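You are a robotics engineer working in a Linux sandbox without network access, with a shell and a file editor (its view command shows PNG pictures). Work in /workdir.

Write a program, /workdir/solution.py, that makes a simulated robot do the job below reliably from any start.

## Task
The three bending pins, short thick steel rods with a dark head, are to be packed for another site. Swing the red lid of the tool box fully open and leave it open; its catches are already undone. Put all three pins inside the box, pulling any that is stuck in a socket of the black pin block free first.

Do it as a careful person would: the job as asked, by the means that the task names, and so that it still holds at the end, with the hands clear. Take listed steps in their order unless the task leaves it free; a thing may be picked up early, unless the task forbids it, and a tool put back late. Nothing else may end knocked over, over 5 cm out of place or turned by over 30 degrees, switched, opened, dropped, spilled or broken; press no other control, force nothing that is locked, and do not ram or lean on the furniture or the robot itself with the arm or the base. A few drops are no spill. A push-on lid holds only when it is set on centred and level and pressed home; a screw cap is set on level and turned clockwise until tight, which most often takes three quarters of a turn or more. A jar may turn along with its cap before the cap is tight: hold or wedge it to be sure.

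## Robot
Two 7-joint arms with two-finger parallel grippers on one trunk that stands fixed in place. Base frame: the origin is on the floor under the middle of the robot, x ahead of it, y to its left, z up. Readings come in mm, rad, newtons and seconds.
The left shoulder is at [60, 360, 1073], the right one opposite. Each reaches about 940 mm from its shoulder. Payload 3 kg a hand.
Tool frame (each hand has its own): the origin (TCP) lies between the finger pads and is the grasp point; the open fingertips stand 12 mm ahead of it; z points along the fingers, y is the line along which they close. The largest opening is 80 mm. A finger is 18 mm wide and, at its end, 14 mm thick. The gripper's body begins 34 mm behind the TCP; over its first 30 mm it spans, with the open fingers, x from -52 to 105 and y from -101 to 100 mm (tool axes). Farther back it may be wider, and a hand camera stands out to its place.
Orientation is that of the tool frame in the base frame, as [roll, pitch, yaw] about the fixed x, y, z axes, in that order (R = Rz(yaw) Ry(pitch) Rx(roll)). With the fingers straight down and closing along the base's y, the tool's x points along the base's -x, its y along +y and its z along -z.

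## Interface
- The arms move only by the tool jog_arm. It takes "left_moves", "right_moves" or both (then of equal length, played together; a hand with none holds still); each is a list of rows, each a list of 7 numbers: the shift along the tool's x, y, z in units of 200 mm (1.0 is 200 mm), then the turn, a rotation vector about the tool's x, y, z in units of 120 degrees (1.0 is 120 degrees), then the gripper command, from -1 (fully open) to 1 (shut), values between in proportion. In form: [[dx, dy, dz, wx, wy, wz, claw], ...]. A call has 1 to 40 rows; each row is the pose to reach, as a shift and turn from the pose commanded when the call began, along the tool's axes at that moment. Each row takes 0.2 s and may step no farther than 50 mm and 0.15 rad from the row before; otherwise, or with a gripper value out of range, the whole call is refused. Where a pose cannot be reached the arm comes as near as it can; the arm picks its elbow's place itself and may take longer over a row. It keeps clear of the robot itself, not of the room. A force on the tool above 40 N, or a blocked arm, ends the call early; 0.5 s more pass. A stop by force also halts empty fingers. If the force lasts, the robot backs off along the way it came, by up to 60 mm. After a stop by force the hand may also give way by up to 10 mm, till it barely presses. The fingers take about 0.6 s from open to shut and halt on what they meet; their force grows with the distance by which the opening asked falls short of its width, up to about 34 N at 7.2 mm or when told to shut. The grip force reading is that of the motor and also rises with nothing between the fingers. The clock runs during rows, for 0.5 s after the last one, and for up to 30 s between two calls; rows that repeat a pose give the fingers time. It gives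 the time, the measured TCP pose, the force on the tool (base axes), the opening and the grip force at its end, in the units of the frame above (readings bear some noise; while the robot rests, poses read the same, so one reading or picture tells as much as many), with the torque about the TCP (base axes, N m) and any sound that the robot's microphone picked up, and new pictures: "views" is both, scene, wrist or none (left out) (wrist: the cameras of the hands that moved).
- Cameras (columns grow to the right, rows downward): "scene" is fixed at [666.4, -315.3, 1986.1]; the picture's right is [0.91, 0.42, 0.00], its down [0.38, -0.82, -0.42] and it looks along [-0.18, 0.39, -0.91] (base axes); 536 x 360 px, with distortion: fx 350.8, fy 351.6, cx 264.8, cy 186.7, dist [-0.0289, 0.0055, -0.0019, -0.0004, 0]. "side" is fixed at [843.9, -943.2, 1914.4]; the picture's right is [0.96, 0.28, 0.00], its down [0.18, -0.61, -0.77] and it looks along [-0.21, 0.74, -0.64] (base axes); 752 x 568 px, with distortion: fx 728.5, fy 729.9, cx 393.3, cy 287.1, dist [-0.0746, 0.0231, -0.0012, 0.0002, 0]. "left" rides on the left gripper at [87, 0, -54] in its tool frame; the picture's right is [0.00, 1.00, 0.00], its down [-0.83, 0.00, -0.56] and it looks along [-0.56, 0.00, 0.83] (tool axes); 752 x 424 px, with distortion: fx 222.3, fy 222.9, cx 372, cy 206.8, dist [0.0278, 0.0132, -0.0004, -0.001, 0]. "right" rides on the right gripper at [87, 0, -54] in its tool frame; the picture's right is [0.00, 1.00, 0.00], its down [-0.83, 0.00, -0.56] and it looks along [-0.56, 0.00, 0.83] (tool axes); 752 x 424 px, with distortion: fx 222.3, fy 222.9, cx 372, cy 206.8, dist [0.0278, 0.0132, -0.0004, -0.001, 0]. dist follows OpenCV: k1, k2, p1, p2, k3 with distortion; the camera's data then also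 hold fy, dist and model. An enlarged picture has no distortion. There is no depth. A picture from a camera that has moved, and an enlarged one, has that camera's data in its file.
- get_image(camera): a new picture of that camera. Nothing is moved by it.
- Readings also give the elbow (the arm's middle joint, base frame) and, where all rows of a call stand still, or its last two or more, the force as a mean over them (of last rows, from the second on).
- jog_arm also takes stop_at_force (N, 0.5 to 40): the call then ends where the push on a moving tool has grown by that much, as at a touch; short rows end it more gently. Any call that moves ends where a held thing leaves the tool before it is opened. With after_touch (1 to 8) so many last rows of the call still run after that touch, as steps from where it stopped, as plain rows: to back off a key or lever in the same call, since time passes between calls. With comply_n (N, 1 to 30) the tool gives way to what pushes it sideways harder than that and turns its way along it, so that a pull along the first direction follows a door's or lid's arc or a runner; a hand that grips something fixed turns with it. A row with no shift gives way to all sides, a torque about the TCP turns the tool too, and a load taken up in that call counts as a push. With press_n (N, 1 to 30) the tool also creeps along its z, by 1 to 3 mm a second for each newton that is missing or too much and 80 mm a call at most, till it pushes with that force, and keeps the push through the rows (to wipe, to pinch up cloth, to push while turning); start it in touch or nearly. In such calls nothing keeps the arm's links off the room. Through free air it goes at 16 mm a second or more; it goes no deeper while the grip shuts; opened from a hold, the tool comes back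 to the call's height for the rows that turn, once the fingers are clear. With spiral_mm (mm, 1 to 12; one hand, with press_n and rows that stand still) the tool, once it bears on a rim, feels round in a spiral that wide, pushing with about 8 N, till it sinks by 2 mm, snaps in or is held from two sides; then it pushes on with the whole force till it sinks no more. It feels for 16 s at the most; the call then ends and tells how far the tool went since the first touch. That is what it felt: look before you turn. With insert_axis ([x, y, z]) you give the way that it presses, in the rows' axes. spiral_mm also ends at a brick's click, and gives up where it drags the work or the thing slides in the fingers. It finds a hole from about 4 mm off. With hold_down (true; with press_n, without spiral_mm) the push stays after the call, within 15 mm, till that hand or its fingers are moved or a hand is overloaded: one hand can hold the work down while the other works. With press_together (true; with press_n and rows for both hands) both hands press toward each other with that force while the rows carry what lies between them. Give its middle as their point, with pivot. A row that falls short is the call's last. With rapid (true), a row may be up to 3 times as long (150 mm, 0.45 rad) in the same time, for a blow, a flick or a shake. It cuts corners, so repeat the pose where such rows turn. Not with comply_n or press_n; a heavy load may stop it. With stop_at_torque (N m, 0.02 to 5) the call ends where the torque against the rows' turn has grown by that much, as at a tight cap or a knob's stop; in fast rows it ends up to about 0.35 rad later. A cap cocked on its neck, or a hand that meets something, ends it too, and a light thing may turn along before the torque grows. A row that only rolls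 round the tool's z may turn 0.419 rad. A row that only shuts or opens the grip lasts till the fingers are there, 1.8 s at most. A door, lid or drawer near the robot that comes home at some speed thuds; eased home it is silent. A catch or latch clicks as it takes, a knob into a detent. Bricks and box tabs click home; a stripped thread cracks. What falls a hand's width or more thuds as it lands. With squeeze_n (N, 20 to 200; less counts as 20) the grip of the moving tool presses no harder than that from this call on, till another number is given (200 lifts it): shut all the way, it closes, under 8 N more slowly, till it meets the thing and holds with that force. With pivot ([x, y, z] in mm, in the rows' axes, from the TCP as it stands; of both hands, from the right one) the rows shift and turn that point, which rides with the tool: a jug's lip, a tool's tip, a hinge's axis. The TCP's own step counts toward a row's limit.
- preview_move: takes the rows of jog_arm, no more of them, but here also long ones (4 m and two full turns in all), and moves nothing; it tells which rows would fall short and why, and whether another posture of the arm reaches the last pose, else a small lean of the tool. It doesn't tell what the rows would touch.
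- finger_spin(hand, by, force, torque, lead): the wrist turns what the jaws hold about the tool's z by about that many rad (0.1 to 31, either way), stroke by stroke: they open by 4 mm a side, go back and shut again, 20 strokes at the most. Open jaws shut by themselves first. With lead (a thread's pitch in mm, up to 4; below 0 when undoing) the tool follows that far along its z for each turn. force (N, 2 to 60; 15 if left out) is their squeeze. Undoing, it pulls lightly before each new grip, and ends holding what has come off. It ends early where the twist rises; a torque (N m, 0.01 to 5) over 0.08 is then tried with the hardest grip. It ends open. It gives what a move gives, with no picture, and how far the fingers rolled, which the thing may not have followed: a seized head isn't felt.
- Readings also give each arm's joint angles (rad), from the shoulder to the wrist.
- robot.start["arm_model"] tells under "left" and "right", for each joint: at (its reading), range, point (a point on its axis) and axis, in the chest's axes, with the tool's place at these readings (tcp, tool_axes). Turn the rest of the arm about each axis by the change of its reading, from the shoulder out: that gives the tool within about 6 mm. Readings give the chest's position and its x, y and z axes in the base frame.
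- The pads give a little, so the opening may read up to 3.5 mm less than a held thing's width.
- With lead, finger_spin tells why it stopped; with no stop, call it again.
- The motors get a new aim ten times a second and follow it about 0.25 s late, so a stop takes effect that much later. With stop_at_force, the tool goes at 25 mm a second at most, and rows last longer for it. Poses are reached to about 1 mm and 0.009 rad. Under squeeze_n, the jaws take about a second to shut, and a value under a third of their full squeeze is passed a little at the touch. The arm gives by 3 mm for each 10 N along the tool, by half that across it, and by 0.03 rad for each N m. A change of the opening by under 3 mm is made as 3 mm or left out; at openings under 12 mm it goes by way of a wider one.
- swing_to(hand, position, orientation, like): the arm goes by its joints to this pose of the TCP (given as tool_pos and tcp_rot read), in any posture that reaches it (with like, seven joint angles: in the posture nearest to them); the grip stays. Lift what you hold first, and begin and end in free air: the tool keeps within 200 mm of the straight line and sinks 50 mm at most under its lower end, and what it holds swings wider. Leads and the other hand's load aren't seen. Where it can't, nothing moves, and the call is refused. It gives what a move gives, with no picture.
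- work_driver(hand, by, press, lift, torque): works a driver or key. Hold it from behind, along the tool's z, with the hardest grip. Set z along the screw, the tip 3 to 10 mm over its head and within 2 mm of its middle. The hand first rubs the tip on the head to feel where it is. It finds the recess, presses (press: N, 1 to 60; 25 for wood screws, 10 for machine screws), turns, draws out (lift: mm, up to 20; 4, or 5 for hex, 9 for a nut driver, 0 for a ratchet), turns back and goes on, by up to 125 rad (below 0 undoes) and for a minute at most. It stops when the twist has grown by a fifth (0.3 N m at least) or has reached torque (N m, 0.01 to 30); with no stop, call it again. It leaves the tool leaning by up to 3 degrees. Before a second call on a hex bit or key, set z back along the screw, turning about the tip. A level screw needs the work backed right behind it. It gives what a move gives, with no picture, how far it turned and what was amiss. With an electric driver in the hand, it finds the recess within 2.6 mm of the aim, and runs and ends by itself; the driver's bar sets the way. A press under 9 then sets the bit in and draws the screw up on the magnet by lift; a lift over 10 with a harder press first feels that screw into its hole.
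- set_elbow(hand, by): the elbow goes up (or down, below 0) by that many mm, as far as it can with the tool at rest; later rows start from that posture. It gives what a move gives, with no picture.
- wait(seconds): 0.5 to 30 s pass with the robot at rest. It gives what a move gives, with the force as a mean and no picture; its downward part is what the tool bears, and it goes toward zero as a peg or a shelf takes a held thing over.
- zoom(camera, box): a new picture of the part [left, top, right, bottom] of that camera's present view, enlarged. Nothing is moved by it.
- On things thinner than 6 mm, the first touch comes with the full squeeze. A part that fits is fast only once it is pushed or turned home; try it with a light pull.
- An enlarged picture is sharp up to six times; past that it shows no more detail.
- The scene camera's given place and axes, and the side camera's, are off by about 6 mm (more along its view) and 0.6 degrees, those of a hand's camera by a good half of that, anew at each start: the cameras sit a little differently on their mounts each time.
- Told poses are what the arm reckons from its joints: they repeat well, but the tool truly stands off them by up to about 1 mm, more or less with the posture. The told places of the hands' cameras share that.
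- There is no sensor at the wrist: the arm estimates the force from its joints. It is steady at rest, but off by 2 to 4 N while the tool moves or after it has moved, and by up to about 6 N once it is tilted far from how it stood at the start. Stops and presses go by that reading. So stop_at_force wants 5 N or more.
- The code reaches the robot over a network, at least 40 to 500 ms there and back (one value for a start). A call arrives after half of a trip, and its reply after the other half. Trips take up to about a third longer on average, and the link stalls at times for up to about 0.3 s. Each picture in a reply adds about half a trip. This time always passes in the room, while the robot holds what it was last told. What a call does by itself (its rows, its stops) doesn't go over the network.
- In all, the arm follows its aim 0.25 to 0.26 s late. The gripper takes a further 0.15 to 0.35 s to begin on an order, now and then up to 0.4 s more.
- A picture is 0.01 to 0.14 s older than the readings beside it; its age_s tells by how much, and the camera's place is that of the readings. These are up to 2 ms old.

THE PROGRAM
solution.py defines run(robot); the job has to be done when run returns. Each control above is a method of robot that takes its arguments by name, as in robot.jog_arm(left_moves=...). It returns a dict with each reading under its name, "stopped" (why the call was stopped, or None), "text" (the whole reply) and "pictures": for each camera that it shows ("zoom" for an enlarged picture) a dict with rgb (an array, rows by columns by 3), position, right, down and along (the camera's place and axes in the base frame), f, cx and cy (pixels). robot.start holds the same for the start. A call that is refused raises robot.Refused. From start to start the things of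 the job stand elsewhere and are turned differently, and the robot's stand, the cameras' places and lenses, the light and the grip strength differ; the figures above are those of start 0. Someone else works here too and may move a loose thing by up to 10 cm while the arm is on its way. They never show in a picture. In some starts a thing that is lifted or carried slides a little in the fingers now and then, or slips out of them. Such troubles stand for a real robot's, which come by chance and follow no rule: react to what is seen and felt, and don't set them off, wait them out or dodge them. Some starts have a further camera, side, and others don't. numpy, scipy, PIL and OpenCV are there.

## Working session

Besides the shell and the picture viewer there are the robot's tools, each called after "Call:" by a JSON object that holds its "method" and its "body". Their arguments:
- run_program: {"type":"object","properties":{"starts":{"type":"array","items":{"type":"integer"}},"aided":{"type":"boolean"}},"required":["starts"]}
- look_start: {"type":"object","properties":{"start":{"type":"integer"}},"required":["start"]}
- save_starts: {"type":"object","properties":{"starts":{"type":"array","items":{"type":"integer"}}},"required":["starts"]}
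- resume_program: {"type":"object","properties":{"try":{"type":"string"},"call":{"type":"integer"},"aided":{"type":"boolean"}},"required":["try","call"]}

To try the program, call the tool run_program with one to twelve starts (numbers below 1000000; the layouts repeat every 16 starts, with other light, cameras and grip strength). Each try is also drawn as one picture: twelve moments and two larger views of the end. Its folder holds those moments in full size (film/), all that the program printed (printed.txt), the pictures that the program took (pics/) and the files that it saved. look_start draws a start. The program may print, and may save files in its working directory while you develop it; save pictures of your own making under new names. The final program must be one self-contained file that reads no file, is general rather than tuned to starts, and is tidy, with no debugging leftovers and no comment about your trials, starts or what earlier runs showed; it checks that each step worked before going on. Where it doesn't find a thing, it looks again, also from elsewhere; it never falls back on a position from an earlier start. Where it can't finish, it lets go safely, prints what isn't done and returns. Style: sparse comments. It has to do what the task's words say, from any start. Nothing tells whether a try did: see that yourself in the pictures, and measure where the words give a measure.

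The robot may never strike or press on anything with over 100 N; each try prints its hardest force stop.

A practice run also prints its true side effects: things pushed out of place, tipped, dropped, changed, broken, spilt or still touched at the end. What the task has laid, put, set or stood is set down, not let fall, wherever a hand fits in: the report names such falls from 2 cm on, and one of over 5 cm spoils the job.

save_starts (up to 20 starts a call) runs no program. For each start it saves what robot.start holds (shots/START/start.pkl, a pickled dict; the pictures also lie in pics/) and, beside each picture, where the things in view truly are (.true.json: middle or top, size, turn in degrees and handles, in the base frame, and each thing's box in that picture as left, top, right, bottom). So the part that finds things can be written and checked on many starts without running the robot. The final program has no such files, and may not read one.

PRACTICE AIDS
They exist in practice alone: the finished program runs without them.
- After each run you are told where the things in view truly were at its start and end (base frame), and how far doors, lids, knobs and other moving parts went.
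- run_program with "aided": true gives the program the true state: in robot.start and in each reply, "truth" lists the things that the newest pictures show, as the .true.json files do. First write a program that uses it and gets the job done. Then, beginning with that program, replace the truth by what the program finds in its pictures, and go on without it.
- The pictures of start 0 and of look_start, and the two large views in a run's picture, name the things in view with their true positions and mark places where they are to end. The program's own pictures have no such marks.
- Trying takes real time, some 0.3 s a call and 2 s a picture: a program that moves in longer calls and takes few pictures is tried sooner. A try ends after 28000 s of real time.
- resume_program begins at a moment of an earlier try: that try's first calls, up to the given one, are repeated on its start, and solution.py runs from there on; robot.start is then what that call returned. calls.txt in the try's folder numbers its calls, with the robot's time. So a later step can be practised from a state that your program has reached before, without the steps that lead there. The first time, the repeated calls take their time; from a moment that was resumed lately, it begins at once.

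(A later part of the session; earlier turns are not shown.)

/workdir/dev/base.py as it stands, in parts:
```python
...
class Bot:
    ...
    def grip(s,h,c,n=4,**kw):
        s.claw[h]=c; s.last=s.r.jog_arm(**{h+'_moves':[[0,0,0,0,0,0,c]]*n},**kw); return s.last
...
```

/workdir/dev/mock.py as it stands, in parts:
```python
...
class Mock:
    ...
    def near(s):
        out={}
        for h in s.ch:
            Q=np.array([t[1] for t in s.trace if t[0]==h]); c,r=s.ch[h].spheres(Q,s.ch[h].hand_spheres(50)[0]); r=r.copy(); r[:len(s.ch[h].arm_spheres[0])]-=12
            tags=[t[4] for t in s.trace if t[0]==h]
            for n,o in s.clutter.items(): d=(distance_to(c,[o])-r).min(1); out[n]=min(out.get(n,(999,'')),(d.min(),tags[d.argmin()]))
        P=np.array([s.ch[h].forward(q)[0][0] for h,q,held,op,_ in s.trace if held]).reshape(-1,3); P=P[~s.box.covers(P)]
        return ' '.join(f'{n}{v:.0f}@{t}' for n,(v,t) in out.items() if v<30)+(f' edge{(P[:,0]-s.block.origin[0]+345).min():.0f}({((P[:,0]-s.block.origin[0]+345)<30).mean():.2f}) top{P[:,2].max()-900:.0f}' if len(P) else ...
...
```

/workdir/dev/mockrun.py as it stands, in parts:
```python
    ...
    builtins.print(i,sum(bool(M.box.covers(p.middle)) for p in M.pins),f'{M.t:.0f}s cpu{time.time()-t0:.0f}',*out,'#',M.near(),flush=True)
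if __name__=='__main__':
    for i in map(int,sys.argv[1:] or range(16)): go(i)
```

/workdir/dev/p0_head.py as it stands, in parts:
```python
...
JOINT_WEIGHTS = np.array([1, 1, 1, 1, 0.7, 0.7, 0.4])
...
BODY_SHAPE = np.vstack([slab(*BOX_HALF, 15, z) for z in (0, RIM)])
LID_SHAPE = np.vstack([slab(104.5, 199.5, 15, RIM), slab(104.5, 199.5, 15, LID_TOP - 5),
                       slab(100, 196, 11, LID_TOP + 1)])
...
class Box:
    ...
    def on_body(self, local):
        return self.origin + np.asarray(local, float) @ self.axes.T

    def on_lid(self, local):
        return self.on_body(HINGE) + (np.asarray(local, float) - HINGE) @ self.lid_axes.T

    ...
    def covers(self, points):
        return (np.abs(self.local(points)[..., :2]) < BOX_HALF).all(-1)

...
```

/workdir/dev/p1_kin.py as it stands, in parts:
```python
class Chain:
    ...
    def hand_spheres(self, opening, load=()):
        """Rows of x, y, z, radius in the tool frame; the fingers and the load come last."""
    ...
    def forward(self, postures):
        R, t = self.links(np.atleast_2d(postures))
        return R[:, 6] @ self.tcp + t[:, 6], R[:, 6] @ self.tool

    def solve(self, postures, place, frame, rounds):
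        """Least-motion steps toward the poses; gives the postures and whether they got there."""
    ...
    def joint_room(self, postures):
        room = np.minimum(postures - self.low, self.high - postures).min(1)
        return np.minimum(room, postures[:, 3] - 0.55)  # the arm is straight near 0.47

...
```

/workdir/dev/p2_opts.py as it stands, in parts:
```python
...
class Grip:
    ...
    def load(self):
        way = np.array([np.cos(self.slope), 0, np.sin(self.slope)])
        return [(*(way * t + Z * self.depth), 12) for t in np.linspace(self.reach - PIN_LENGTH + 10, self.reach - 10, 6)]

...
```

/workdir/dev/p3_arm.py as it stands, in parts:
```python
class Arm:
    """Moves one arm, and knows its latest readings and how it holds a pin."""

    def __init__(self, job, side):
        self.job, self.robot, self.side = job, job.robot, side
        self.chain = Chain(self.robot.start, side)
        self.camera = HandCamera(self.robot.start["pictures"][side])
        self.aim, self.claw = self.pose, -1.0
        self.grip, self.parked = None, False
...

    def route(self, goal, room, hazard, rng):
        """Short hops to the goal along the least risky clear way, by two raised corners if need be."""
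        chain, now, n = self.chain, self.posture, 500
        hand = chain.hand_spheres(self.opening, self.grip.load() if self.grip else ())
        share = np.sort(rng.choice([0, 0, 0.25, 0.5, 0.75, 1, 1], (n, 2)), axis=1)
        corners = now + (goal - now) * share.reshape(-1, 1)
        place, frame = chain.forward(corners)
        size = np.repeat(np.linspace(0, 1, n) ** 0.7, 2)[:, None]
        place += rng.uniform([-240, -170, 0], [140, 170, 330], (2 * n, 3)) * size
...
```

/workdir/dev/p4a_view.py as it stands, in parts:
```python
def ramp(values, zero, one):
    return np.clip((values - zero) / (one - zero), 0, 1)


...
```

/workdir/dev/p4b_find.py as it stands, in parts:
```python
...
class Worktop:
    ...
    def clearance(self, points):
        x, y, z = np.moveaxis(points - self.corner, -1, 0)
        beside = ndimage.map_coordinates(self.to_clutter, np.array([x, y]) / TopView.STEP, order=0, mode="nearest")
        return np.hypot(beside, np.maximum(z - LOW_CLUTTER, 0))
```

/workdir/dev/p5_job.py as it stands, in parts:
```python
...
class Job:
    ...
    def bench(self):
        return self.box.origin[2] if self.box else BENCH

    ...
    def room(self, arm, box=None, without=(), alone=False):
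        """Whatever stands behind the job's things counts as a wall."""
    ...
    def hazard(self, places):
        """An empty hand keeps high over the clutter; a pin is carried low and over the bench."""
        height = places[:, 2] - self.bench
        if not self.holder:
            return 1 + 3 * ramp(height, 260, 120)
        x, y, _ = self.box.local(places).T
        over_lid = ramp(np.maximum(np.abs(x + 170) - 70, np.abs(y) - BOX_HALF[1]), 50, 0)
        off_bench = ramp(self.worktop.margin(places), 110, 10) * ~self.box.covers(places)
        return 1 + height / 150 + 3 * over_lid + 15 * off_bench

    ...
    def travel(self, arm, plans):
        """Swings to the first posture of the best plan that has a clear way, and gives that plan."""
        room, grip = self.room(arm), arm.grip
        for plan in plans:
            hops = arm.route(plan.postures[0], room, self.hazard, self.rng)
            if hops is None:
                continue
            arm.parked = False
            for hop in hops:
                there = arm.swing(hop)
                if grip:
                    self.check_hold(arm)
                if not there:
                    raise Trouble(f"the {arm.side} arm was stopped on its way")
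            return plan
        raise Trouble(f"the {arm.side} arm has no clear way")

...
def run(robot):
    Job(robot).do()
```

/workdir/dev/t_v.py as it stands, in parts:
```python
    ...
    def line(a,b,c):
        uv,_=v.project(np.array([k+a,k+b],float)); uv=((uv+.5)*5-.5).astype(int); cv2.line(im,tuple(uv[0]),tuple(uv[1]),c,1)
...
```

```bash
cd /workdir/dev; cat > t_route.py <<'EOF'
exec(open('/workdir/dev/mockrun.py').read().replace("if __name__=='__main__':","if 0:"))
import builtins
def metric(M):
    res=[]; cur=[]
    for h,q,held,op,tg in M.trace:
        if held: cur.append(M.ch[h].forward(q)[0][0])
        elif cur: res.append(np.array(cur)); cur=[]
    tot=0; txt=[]
    for P in res:
        d=np.linalg.norm(np.diff(P,axis=0),axis=1); m=(P[1:]+P[:-1])/2; out=~M.box.covers(m); hgt=m[:,2]-900
        edge=m[:,0]-M.block.origin[0]+348
        risk=(d*out*(ramp(hgt,80,450)*(1+ramp(edge,300,100))+3*ramp(edge,100,10))).sum(); tot+=risk
        txt.append(f'{risk:.0f}/{hgt.max():.0f}')
    return tot,txt
T=0
for i in map(int,sys.argv[1:]):
    out=[]; M=Mock(i); t0=time.time(); run(M); t,txt=metric(M); T+=t
    builtins.print(i,sum(bool(M.box.covers(p.middle)) for p in M.pins),f'{M.t:.0f}s cpu{time.time()-t0:.0f} risk {t:.0f}',*txt,M.near(),flush=True)
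builtins.print('total',round(T))
EOF
export OMP_NUM_THREADS=1; python3 t_route.py 1 2 3 6 > m1.txt 2>&1 & python3 t_route.py 8 10 13 14 > m2.txt 2>&1; wait; cat m1.txt m2.txt
cp p5_job.py p5_job.bak; cp p3_arm.py p3_arm.bak
sed -i 's|return 1 + height / 150 + 3 \* over_lid + 15 \* off_bench|return 1 + (height / 130) ** 2 + 3 * over_lid + 20 * off_bench|' p5_job.py
python3 t_route.py 1 2 3 6 > m1.txt 2>&1 & python3 t_route.py 8 10 13 14 > m2.txt 2>&1; wait; cat m1.txt m2.txt
```

```text
1 3 183s cpu15 risk 597 53/198 261/355 283/436 dish12@pick stand19@lay~ edge121(0.00) top382
2 3 194s cpu14 risk 960 166/315 347/373 447/312 dish12@pick edge59(0.00) top373
3 3 283s cpu22 risk 2049 708/410 44/154 560/418 75/167 662/448  edge86(0.00) top425
6 3 280s cpu23 risk 1668 441/423 44/154 522/393 33/156 628/457  edge115(0.00) top451
total 5274
8 3 239s cpu21 risk 1712 592/435 625/393 41/154 454/456 vice10@open_lid edge105(0.00) top435
10 3 230s cpu20 risk 2310 718/480 703/386 38/155 851/441 vice-2@open_lid jaws18@open_lid edge102(0.00) top480
13 3 259s cpu18 risk 1789 476/402 112/179 600/439 168/218 434/419 dish14@pick edge72(0.00) top439
14 3 196s cpu19 risk 1764 653/441 552/456 559/454 vice29@open_lid edge120(0.00) top449
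total 7575
1 3 183s cpu13 risk 597 53/198 261/355 283/436 dish12@pick stand19@lay~ edge121(0.00) top382
2 3 194s cpu13 risk 960 166/315 347/373 447/312 dish12@pick edge59(0.00) top373
3 3 283s cpu20 risk 2040 555/397 44/154 560/418 75/167 806/405  edge56(0.00) top418
6 3 280s cpu24 risk 1668 441/423 44/154 522/393 33/156 628/457  edge115(0.00) top451
total 5264
8 3 242s cpu18 risk 1921 592/435 625/393 41/154 662/436 vice10@open_lid edge105(0.00) top436
10 3 230s cpu17 risk 2310 718/480 703/386 38/155 851/441 vice-2@open_lid jaws18@open_lid edge102(0.00) top480
13 3 259s cpu16 risk 1789 476/402 112/179 600/439 168/218 434/419 dish14@pick edge72(0.00) top439
14 3 196s cpu21 risk 1898 653/441 676/447 569/424 vice29@open_lid edge92(0.00) top437
total 7918
```

```bash
cd /workdir/dev; cat > t_route2.py <<'EOF'
exec(open('/workdir/dev/mockrun.py').read().replace("if __name__=='__main__':","if 0:"))
import builtins
ims=[]
for i in map(int,sys.argv[1:]):
    out=[]; M=Mock(i); run(M)
    im=np.full((520,450,3),255,np.uint8); px=lambda p:(int(225-(p[1]-100)*.42),int(400-(p[0]-300)*.6)); pz=lambda p:(int(225-(p[1]-100)*.42),int(515-(p[2]-900)*.25))
    B=M.box
    for S,c in((B.on_body(BODY_SHAPE),(0,0,0)),(B.on_lid(LID_SHAPE),(0,0,255))):
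        for f in(px,pz): cv2.polylines(im,[cv2.convexHull(np.array([f(p) for p in S]))],True,c)
    e=M.block.origin[0]-348; cv2.line(im,px([e,-500]),px([e,700]),(0,128,255)); cv2.circle(im,px(M.block.origin),10,(0,0,0))
    cur=[]; k=0
    for h,q,held,op,tg in M.trace:
        if held: cur.append(M.ch[h].forward(q)[0][0])
        elif cur:
            c=[(255,0,0),(0,160,0),(200,0,200),(0,160,160),(160,160,0)][k%5]; k+=1
            for f in(px,pz):
                cv2.polylines(im,[np.array([f(p) for p in cur])],False,c)
                for p in cur[::7]: cv2.circle(im,f(p),3,c)
            cur=[]
    cv2.putText(im,str(i),(5,20),0,.7,(0,0,0)); ims.append(im)
cv2.imwrite(f'/tmp/r{sys.argv[1]}.png',np.hstack(ims))
EOF
export OMP_NUM_THREADS=1; python3 t_route2.py 2 3 6 & python3 t_route2.py 10 13 14; wait; python3 -c "
import cv2,numpy as np
cv2.imwrite('/tmp/r.png',np.vstack([cv2.imread('/tmp/r2.png'),cv2.imread('/tmp/r10.png')]))"
```

```text
(no output)
```

View /tmp/r.png

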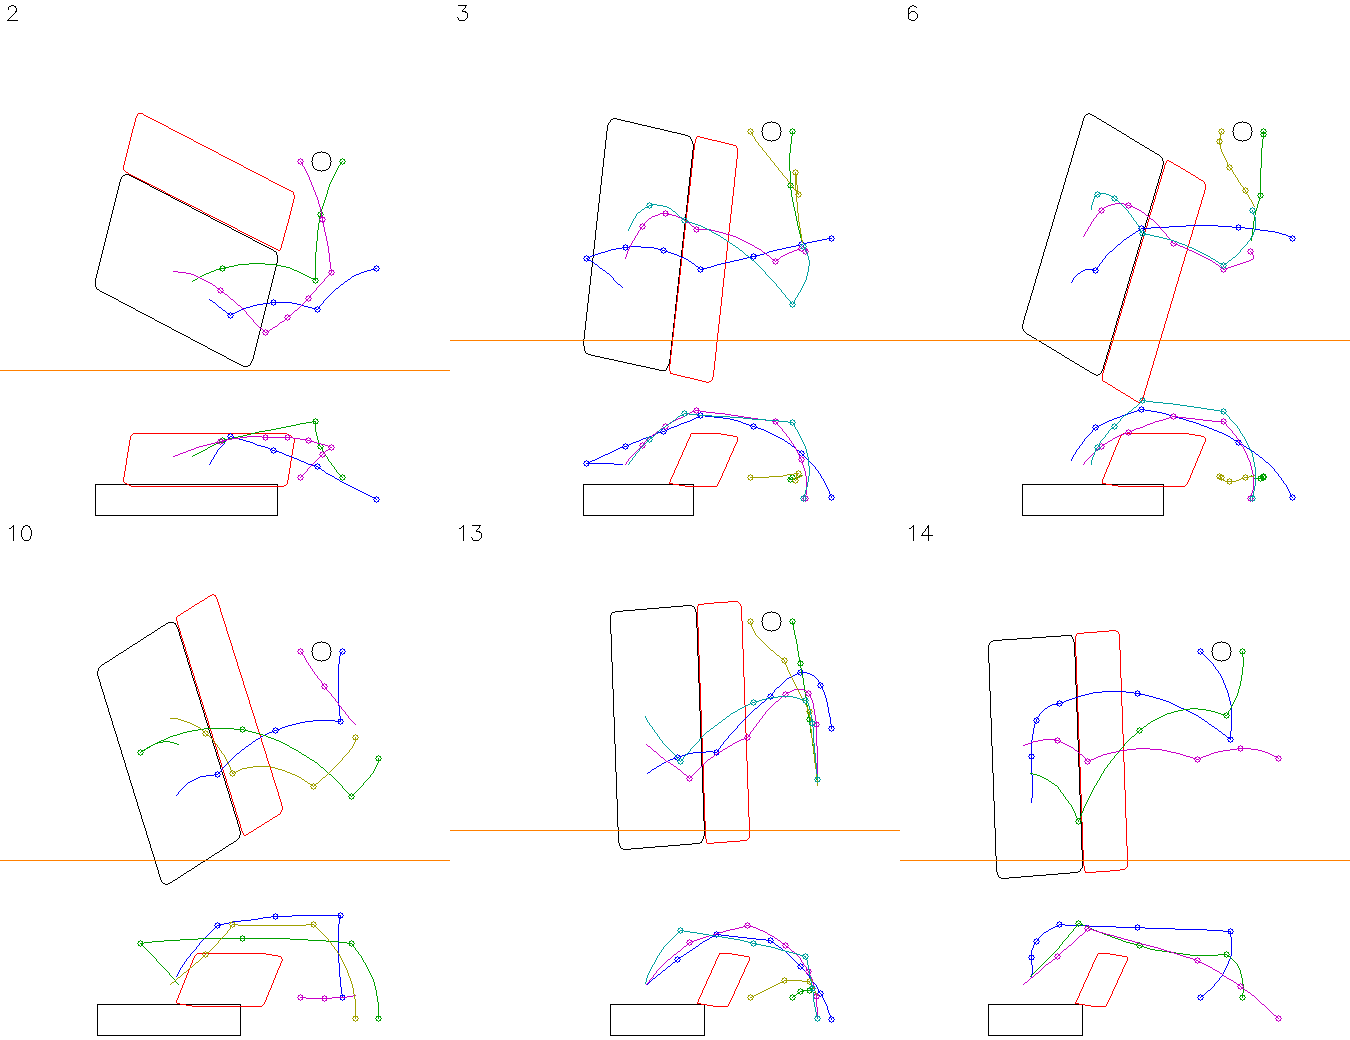

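```bash
cd /workdir/dev; python3 - <<'EOF'
s=open('p3_arm.py').read()
a=s.index('    def route(self')
s=s[:a].rstrip('\n')+'\n'
new='''class Router:
    """Finds short hops from one posture to another along a clear way of little risk."""

    def __init__(self, chain, hand, room, hazard, ends):
        self.chain, self.hand, self.room, self.hazard, self.ends = chain, hand, room, hazard, np.array(ends)
        self.end_gaps = room.clearance(chain, self.ends, hand)
        self.slack = min(0.05, chain.joint_room(self.ends[:1])[0] - 0.01)

    @staticmethod
    def legs(ways):
        return (np.abs(np.diff(ways, axis=-2)) * JOINT_WEIGHTS).max(-1)

    def by_risk(self, ways):
        postures = np.linspace(ways[:, :-1], ways[:, 1:], 11, axis=2)[:, :, 1::2]
        risks = self.hazard(self.chain.forward(postures.reshape(-1, 7))[0]).reshape(postures.shape[:3]).mean(2)
        legs = self.legs(ways)
        return np.argsort((risks * (legs + 0.2 * (legs > 0.004))).sum(1))

    def is_clear(self, way, wanted, steps=13):
        postures = np.linspace(way[:-1], way[1:], steps).reshape(-1, 7)
        from_ends = np.abs(postures[:, None] - self.ends).max(2)
        needed = np.minimum(wanted, (self.end_gaps - 1 + 40 * from_ends).min(1))
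        return (self.chain.joint_room(postures) > self.slack).all() and \\
            (self.room.clearance(self.chain, postures, self.hand) >= needed).all()

    def find(self, rng, n=500):
        """Straight there, or by two raised corners; None if no way is clear."""
        now, goal = self.ends
        share = np.sort(rng.choice([0, 0, 0.25, 0.5, 0.75, 1, 1], (n, 2)), axis=1)
        corners = now + (goal - now) * share.reshape(-1, 1)
        place, frame = self.chain.forward(corners)
        size = np.repeat(np.linspace(0, 1, n) ** 0.7, 2)[:, None]
        place += rng.uniform([-240, -170, 0], [140, 170, 330], (2 * n, 3)) * size
        place[:, 2] = np.maximum(place[:, 2], np.repeat(self.room.bench + rng.uniform(-300, 480, n), 2))
        corners = self.chain.solve(corners, place, frame, 12)[0].reshape(n, 2, 7)
        corners[0] = self.ends
        ways = np.concatenate([np.tile(now, (n, 1, 1)), corners, np.tile(goal, (n, 1, 1))], axis=1)
        for wanted, way in product((14, 6), ways[self.by_risk(ways)]):
            if self.is_clear(way, wanted, 6):
                hops = np.array([now] + [hop for a, b, leg in zip(way, way[1:], self.legs(way)) if leg > 0.004
                                         for hop in np.linspace(a, b, int(leg / 0.55) + 2)[1:]])
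                if len(hops) == 1 or self.is_clear(hops, wanted):
                    return hops
        return None

    def ease(self, hops, rng, n=40):
        """Shifts each hop to where the way is less risky and has room to spare."""
        for _, k in product(range(4), range(1, len(hops) - 1)):
            ways = np.tile(hops[k - 1:k + 2], (n, 1, 1))
            ways[1:, 1] += (ways[1:, [0, 2]] - hops[k]).transpose(1, 0, 2)[rng.integers(0, 2, n - 1), np.arange(n - 1)] * rng.uniform(0, 0.4, (n - 1, 1))
            place, frame = self.chain.forward(ways[1:, 1])
            ways[1:, 1] = self.chain.solve(ways[1:, 1], place + rng.normal(0, 40, (n - 1, 3)), frame, 4)[0]
            best = next(i for i in self.by_risk(ways) if i == 0 or self.legs(ways[i]).max() < 0.7 and self.is_clear(ways[i], 25))
            hops[k] = ways[best, 1]
        return hops


'''
open('p3_arm.py','w').write(new+s)
s=open('p5_job.py').read()
s=s.replace('''        for plan in plans:
            hops = arm.route(plan.postures[0], room, self.hazard, self.rng)
            if hops is None:
                continue
            arm.parked = False
            for hop in hops:
''','''        hand = arm.chain.hand_spheres(arm.opening, grip.load() if grip else ())
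        for plan in plans:
            router = Router(arm.chain, hand, room, self.hazard, [arm.posture, plan.postures[0]])
            hops = router.find(self.rng)
            if hops is None:
                continue
            arm.parked = False
            for hop in (router.ease(hops, self.rng) if grip else hops)[1:]:
''')
open('p5_job.py','w').write(s)
EOF
export OMP_NUM_THREADS=1;python3 t_route.py 1 2 3 6 > m1.txt 2>&1 & python3 t_route.py 8 10 13 14 > m2.txt 2>&1; wait; cat m1.txt m2.txt;  python3 t_route2.py 2 3 6 & python3 t_route2.py 10 13 14; wait; python3 -c "
import cv2,numpy as np
cv2.imwrite('/tmp/r.png',np.vstack([cv2.imread('/tmp/r2.png'),cv2.imread('/tmp/r10.png')]))"
```

```text
1 3 187s cpu23 risk 333 44/198 127/248 162/258 dish12@pick edge129(0.00) top248
2 3 190s cpu22 risk 677 133/199 203/234 341/363 dish12@pick edge98(0.00) top363
3 3 281s cpu35 risk 1806 592/412 54/155 492/410 65/162 602/399  edge100(0.00) top412
6 3 289s cpu40 risk 1755 533/423 27/155 555/370 67/194 573/391  edge105(0.00) top410
total 4571
8 3 253s cpu33 risk 1785 551/461 571/402 50/163 613/393 vice10@open_lid edge101(0.00) top461
10 3 196s cpu25 risk 1651 491/459 699/382 461/467 vice-2@open_lid jaws18@open_lid edge82(0.00) top467
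13 3 260s cpu29 risk 1756 445/394 115/171 545/433 91/170 561/423 dish-1@lay~ stand-28@lay~ edge72(0.00) top433
14 3 202s cpu35 risk 1289 385/441 420/472 484/402 vice29@open_lid edge149(0.00) top472
total 6481
```

View /tmp/r.png

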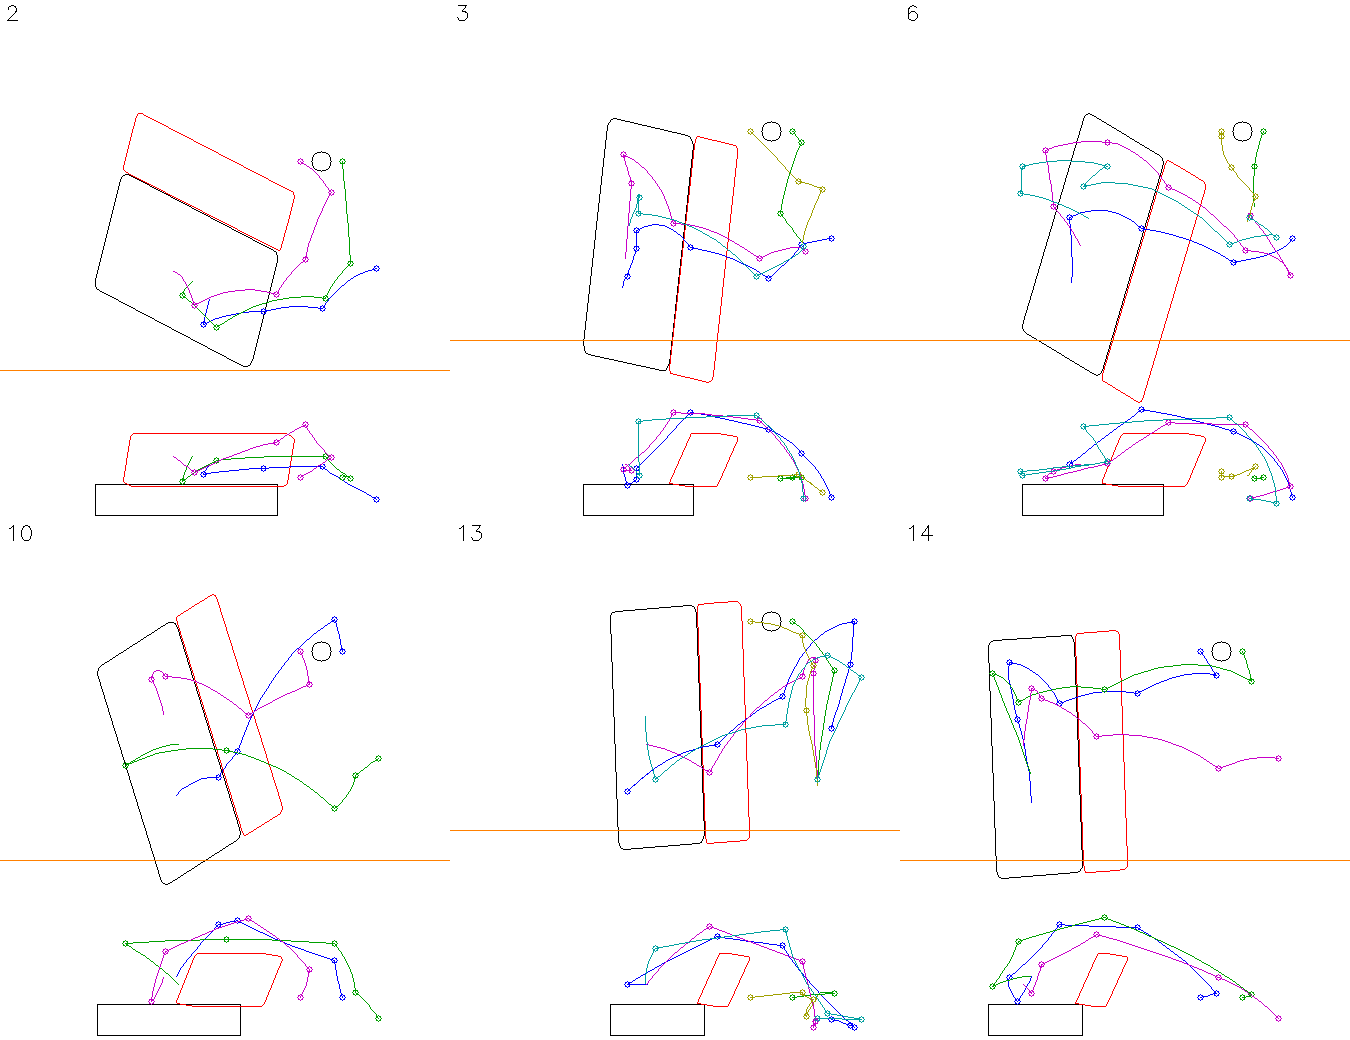

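```bash
cd /workdir/dev; python3 - <<'EOF'
s=open('p3_arm.py').read()
a=s.index('    def ease(self'); b=s.index('class Arm:')
s=s[:a]+'''    def lowered(self, hops):
        """The same hops, each as far down toward the straight way as leaves room to spare."""
        places, frames = self.chain.forward(hops)
        heights = np.linspace(places[0, 2], places[-1, 2], len(hops))
        for k in range(1, len(hops) - 1):
            lower = places[k] - Z * max(places[k, 2] - heights[k], 0) * np.linspace(1, 0.1, 10)[:, None]
            for posture in self.chain.solve(np.tile(hops[k], (10, 1)), lower, frames[k], 8)[0]:
                way = np.array([hops[k - 1], posture, hops[k + 1]])
                if self.legs(way).max() < 0.75 and self.is_clear(way, 25):
                    hops[k] = posture
                    break
        return hops


'''+s[b:]
s=s.replace('''        postures = np.linspace(ways[:, :-1], ways[:, 1:], 11, axis=2)[:, :, 1::2]
        risks = self.hazard(self.chain.forward(postures.reshape(-1, 7))[0]).reshape(postures.shape[:3]).mean(2)
        legs = self.legs(ways)
        return np.argsort((risks * (legs + 0.2 * (legs > 0.004))).sum(1))
''','''        places = self.chain.forward(np.linspace(ways[:, :-1], ways[:, 1:], 6, axis=2).reshape(-1, 7))[0]
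        risks = self.hazard(places).reshape(len(ways), -1, 6).mean(2)
        lengths = np.linalg.norm(np.diff(places.reshape(len(ways), -1, 6, 3), axis=2), axis=3).sum(2)
        legs = self.legs(ways)
        return np.argsort((risks * (legs + lengths / 400 + 0.2 * (legs > 0.004))).sum(1))
''')
open('p3_arm.py','w').write(s)
s=open('p5_job.py').read()
s=s.replace("router.ease(hops, self.rng)","router.lowered(hops)")
s=s.replace('''        return 1 + (height / 130) ** 2 + 3 * over_lid + 20 * off_bench''','''        by_clutter = ramp(self.worktop.clearance(places - Z * height[:, None]), 140, 40)
        return 1 + (height / 150) ** 2 + 3 * over_lid + 4 * by_clutter + 20 * off_bench''')
s=s.replace("a pin is carried low and over the bench.","a pin is carried low and over bare wood.")
open('p5_job.py','w').write(s)
EOF
export OMP_NUM_THREADS=1;python3 t_route.py 1 2 3 6 > m1.txt 2>&1 & python3 t_route.py 8 10 13 14 > m2.txt 2>&1; wait; cat m1.txt m2.txt;  python3 t_route2.py 2 3 6 & python3 t_route2.py 10 13 14; wait; python3 -c "
import cv2,numpy as np
cv2.imwrite('/tmp/r.png',np.vstack([cv2.imread('/tmp/r2.png'),cv2.imread('/tmp/r10.png')]))"
```

```text
1 3 183s cpu16 risk 539 65/211 230/325 244/400 dish12@pick stand19@lay~ edge121(0.00) top382
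2 3 197s cpu13 risk 805 124/221 345/373 337/266 dish12@pick edge59(0.00) top373
3 3 289s cpu19 risk 1806 549/397 44/154 565/418 52/154 596/401  edge89(0.00) top418
6 3 282s cpu20 risk 1642 441/423 44/154 522/393 33/156 602/415  edge115(0.00) top415
total 4793
8 3 239s cpu20 risk 1819 592/435 625/393 41/154 561/436 vice10@open_lid edge105(0.00) top436
10 3 235s cpu17 risk 1812 658/472 649/386 38/155 468/412 vice-2@open_lid jaws18@open_lid edge102(0.00) top472
13 3 262s cpu15 risk 1517 437/409 97/162 431/392 134/212 418/419 dish14@pick edge72(0.00) top409
14 3 196s cpu18 risk 1751 506/441 676/447 569/424 vice29@open_lid edge92(0.00) top437
total 6900
```

View /tmp/r.png

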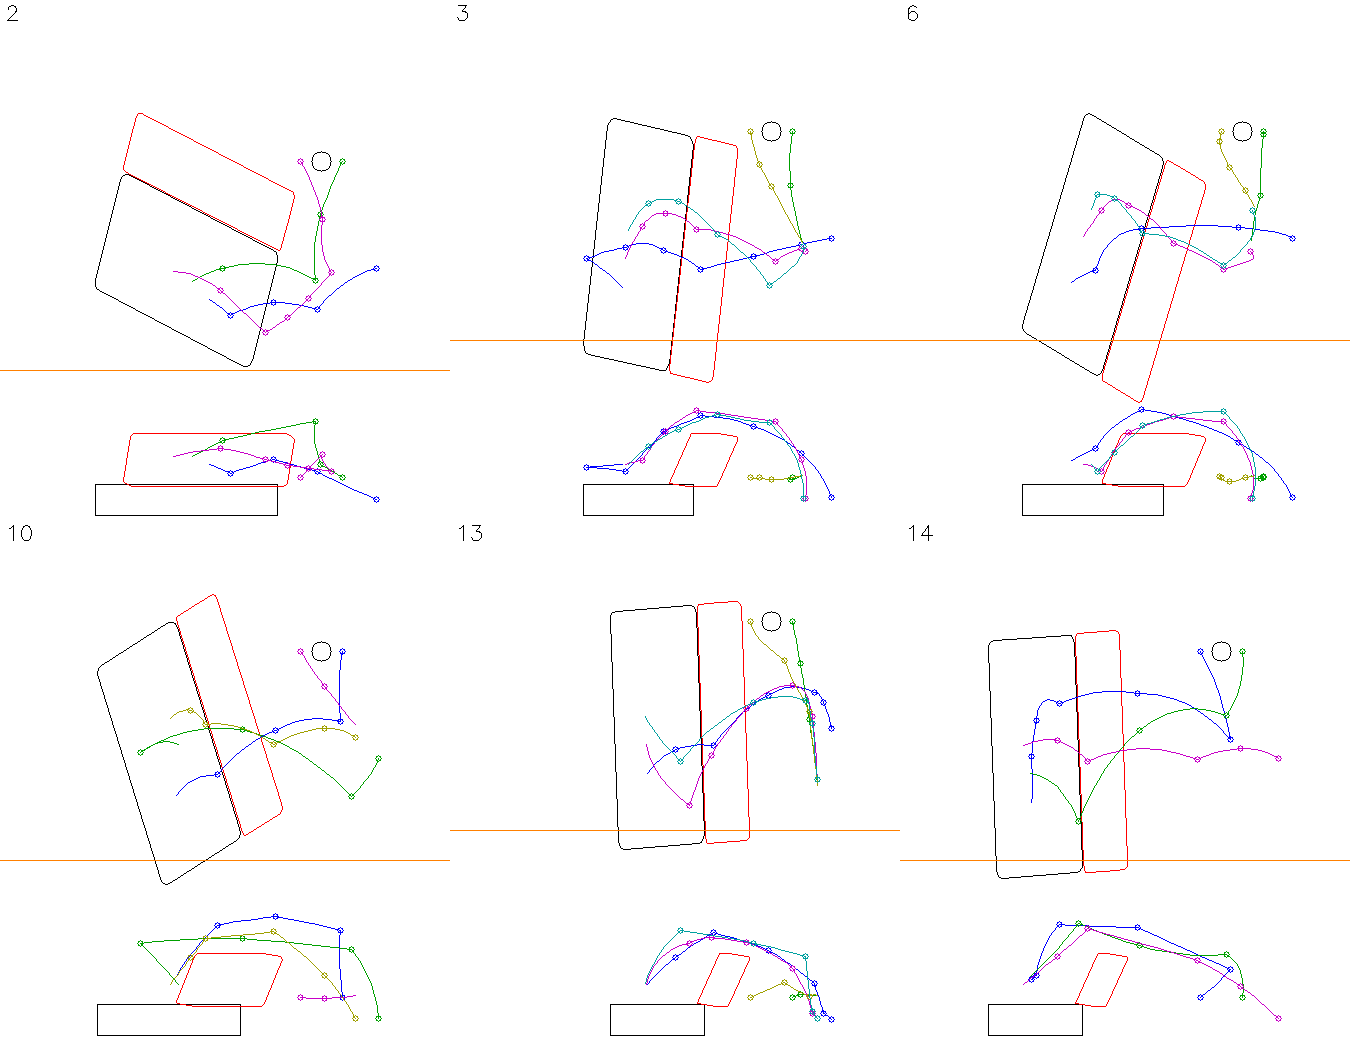

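```bash
cd /workdir/dev; cp p3_arm.py p3_arm.low; python3 - <<'EOF'
s=open('p3_arm.py').read()
a=s.index('    def lowered(self'); b=s.index('class Arm:')
s=s[:a]+'''    def lowered(self, hops, rng, n=60):
        """Shifts each hop to where the way is less risky, if that leaves room to spare."""
        lowest = self.chain.forward(self.ends)[0][:, 2].min()
        for _, k in product(range(5), range(1, len(hops) - 1)):
            ways = np.tile(hops[k - 1:k + 2], (n, 1, 1))
            postures = hops[k] + rng.uniform(0, 0.4, (n - 1, 2)) ** 2 @ (hops[[k - 1, k + 1]] - hops[k]) * 2.5
            place, frame = self.chain.forward(postures)
            place += rng.normal(0, [25, 25, 45], (n - 1, 3))
            place[:, 2] = np.maximum(place[:, 2], lowest)
            ways[1:, 1] = self.chain.solve(postures, place, frame, 4)[0]
            wanted = np.clip(self.room.clearance(self.chain, np.linspace(ways[0, :2], ways[0, 1:], 13).reshape(-1, 7), self.hand).min(), 14, 25)
            hops[k] = next(ways[i, 1] for i in self.by_risk(ways)
                           if i == 0 or self.legs(ways[i]).max() < 0.75 and self.is_clear(ways[i], wanted))
        return hops


'''+s[b:]
open('p3_arm.py','w').write(s)
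s=open('p5_job.py').read()
s=s.replace("router.lowered(hops)","router.lowered(hops, self.rng)")
open('p5_job.py','w').write(s)
EOF
export OMP_NUM_THREADS=1;python3 t_route.py 1 2 3 6 > m1.txt 2>&1 & python3 t_route.py 8 10 13 14 > m2.txt 2>&1; wait; cat m1.txt m2.txt;  python3 t_route2.py 2 3 6 & python3 t_route2.py 10 13 14; wait; python3 -c "
import cv2,numpy as np
cv2.imwrite('/tmp/r.png',np.vstack([cv2.imread('/tmp/r2.png'),cv2.imread('/tmp/r10.png')]))"
```

```text
1 3 188s cpu20 risk 314 47/200 115/236 152/248 dish12@pick edge126(0.00) top248
2 3 190s cpu19 risk 542 130/223 178/238 234/322 dish12@pick edge106(0.00) top322
3 3 292s cpu29 risk 1663 547/412 45/154 472/389 54/155 546/407  edge107(0.00) top412
6 3 282s cpu32 risk 1479 435/423 43/154 513/397 38/156 451/375  edge129(0.00) top411
total 3999
8 3 233s cpu26 risk 1713 555/448 689/392 41/153 429/404 vice10@open_lid edge90(0.00) top447
10 3 194s cpu21 risk 1401 465/459 534/399 402/434 vice-2@open_lid jaws18@open_lid edge124(0.00) top459
13 3 268s cpu24 risk 1724 452/409 94/157 563/397 107/155 509/426 dish14@pick edge72(0.00) top426
14 3 200s cpu29 risk 1226 359/446 398/454 470/393 vice29@open_lid edge167(0.00) top454
total 6065
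```

View /tmp/r.png

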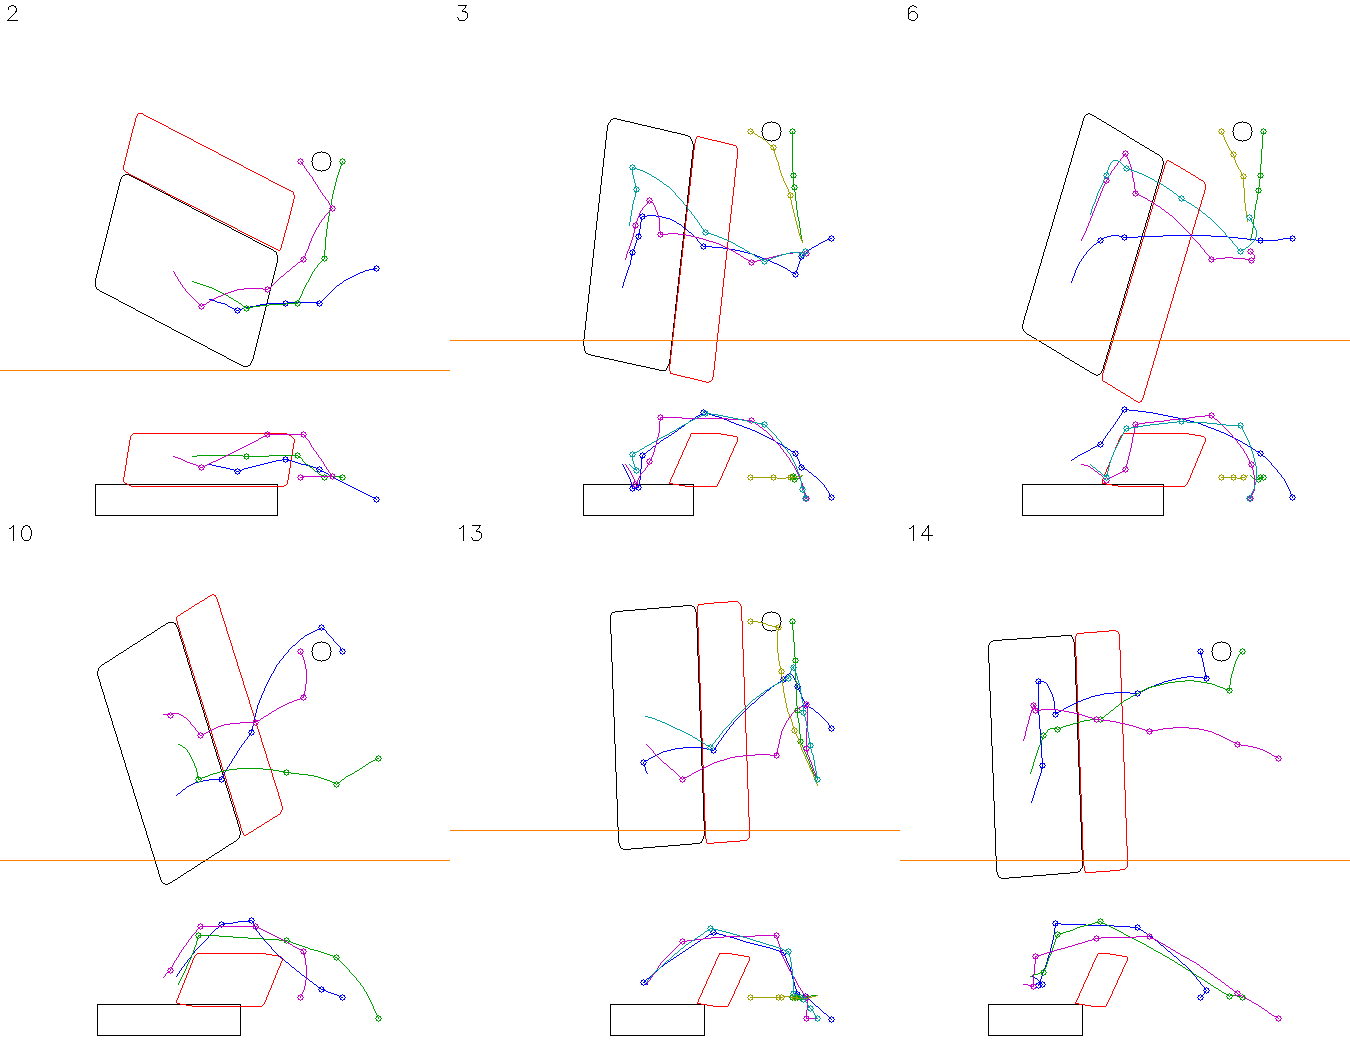

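```bash
cd /workdir/dev; python3 - <<'EOF'
s=open('p3_arm.py').read()
a=s.index('    def lowered(self'); b=s.index('class Arm:')
s=s[:a]+'''    def eased(self, hops, rng, n=60):
        """Shifts each hop to where the way is less risky, never into a dip or a tighter spot."""
        for _, k in product(range(5), range(1, len(hops) - 1)):
            neighbours = hops[[k - 1, k + 1]]
            postures = hops[k] + 0.4 * rng.random((n, 2)) ** 2 @ (neighbours - hops[k])
            place, frame = self.chain.forward(postures)
            place += rng.normal(0, [25, 25, 45], (n, 3))
            place[:, 2] = np.maximum(place[:, 2], self.chain.forward(neighbours)[0][:, 2].min())
            ways = np.tile(hops[k - 1:k + 2], (n + 1, 1, 1))
            ways[1:, 1] = self.chain.solve(postures, place, frame, 4)[0]
            wanted = 25 if self.is_clear(ways[0], 20) else 14
            hops[k] = next(ways[i, 1] for i in self.by_risk(ways)
                           if i == 0 or self.legs(ways[i]).max() < 0.7 and self.is_clear(ways[i], wanted))
        return hops


'''+s[b:]
open('p3_arm.py','w').write(s)
s=open('p5_job.py').read()
s=s.replace("router.lowered(hops, self.rng)","router.eased(hops, self.rng)")
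open('p5_job.py','w').write(s)
EOF
export OMP_NUM_THREADS=1;python3 t_route.py 1 2 3 6 0 4 5 7 > m1.txt 2>&1 & python3 t_route.py 8 10 13 14 9 11 12 15 > m2.txt 2>&1; wait; cat m1.txt m2.txt
```

```text
1 3 185s cpu22 risk 330 43/199 153/256 135/235 dish12@pick edge113(0.00) top256
2 3 196s cpu21 risk 480 102/201 182/234 196/236 dish12@pick edge102(0.00) top236
3 3 290s cpu33 risk 1476 456/399 43/153 461/393 57/156 460/392  edge126(0.00) top399
6 3 287s cpu34 risk 1559 419/429 42/156 546/398 38/156 513/421  edge100(0.00) top410
0 3 204s cpu16 risk 185 33/199 93/233 58/263 dish12@pick edge163(0.00) top263
4 3 193s cpu20 risk 223 93/236 78/238 52/203 dish12@pick edge167(0.00) top238
5 3 192s cpu17 risk 336 142/234 134/232 61/200 dish19@pick edge138(0.00) top231
7 3 235s cpu20 risk 282 133/233 110/233 40/199 dish12@pick edge158(0.00) top223
total 4871
8 3 240s cpu31 risk 1582 577/442 504/384 44/154 457/401 vice10@open_lid edge111(0.00) top442
10 3 196s cpu24 risk 1394 464/456 463/386 467/437 vice-2@open_lid jaws18@open_lid edge136(0.00) top456
13 3 260s cpu29 risk 1540 454/409 95/160 447/374 80/156 464/392 dish19@pick edge72(0.00) top409
14 3 198s cpu31 risk 1372 387/441 383/453 603/430 vice29@open_lid edge135(0.00) top453
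9 3 185s cpu24 risk 167 57/233 58/234 52/199 dish12@pick edge167(0.00) top232
11 3 178s cpu22 risk 313 62/198 124/234 127/250 dish12@pick edge116(0.00) top250
12 3 178s cpu27 risk 235 90/233 113/233 32/199  edge167(0.00) top226
15 3 185s cpu21 risk 317 110/233 70/202 137/240 dish12@pick edge107(0.00) top226
total 6921
```

```bash
cd /workdir/dev; python3 - <<'EOF'
import pickle,numpy as np
np.set_printoptions(precision=0,suppress=True,linewidth=200)
C=sum([pickle.load(open(f'cands{k}.pkl','rb')) for k in(0,1)],[])
for c in C:
    if c['d']<14 and c['kind'] not in('c','s2'): print(c['run'][:14],c['i'],c['kind'],' '.join(f"{k}{c[k]:.2f}" for k in('score','share','head','shaftd','shaftw','wl','wr')),c['mid'])
E=sum([pickle.load(open(f'pinviews{k}.pkl','rb')) for k in(0,1)],[])
for e in E:
    if e['run']=='009_start211' and 'look_over' in e['tag']: print(e['i'],e['cam'],e['mount'][0],e['opening'],[o['centre'] for o in e['truth'] if o['name']=='bending pin'],e['file'][-16:])
EOF
```

```text
011_start234 85 s3 score1.54 share0.93 head0.89 shaftd0.16 shaftw0.01 wl1.00 wr1.00 [ 572. -265.  911.]
018_start1054 86 s3 score1.59 share0.92 head0.91 shaftd0.03 shaftw0.00 wl1.00 wr1.00 [ 567. -269.  911.]
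018_start1054 89 s4 score1.51 share0.92 head0.85 shaftd0.03 shaftw0.00 wl1.00 wr1.00 [ 567. -269.  911.]
018_start1054 91 s5 score1.50 share0.91 head0.79 shaftd0.03 shaftw0.00 wl1.00 wr1.00 [ 567. -268.  911.]
009_start211 63 s3 score1.56 share0.93 head0.89 shaftd0.08 shaftw0.00 wl1.00 wr1.00 [ 575. -266.  911.]
009_start211 74 s4 score1.11 share0.70 head0.84 shaftd0.07 shaftw0.01 wl1.00 wr1.00 [ 575. -266.  911.]
009_start211 77 s5 score0.96 share0.56 head0.80 shaftd0.07 shaftw0.01 wl1.00 wr1.00 [ 575. -266.  911.]
012_start239 13 s3 score1.48 share0.90 head0.83 shaftd0.01 shaftw0.01 wl1.00 wr1.00 [ 570. -319.  911.]
012_start239 18 s4 score1.45 share0.87 head0.59 shaftd0.01 shaftw0.01 wl1.00 wr1.00 [ 570. -319.  911.]
012_start239 22 s5 score1.44 share0.88 head0.63 shaftd0.01 shaftw0.00 wl1.00 wr1.00 [ 570. -318.  911.]
012_start239 25 s6 score1.44 share0.88 head0.63 shaftd0.01 shaftw0.00 wl1.00 wr1.00 [ 570. -318.  911.]
018_start8 86 s3 score1.51 share0.89 head0.73 shaftd0.09 shaftw0.01 wl1.00 wr1.00 [ 577. -267.  911.]
9 right [ 450. -327. 1296.] 80.2 [[748.0, -180.0, 965.0], [748.0, -80.0, 965.0], [570.0, -267.0, 910.0]] cs/011_right.png
11 right [ 429.  -56. 1296.] 80.2 [[748.0, -180.0, 965.0], [748.0, -80.0, 965.0], [570.0, -267.0, 910.0]] cs/014_right.png
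56 right [ 400. -260. 1296.] 80.2 [[748.0, -180.0, 965.0], [748.0, -80.0, 965.0], [575.0, -266.0, 911.0]] cs/074_right.png
59 right [ 568. -433. 1297.] 80.2 [[748.0, -180.0, 965.0], [748.0, -80.0, 965.0], [575.0, -266.0, 911.0]] cs/077_right.png
63 right [ 514. -101. 1296.] 80.2 [[748.0, -180.0, 965.0], [748.0, -80.0, 965.0], [575.0, -266.0, 911.0]] cs/082_right.png
74 right [ 449. -327. 1296.] 80.2 [[748.0, -180.0, 965.0], [748.0, -80.0, 965.0], [623.0, -320.0, 911.0]] cs/095_right.png
77 right [ 429.  -59. 1296.] 80.2 [[748.0, -180.0, 965.0], [748.0, -80.0, 965.0], [623.0, -320.0, 911.0]] cs/099_right.png
```

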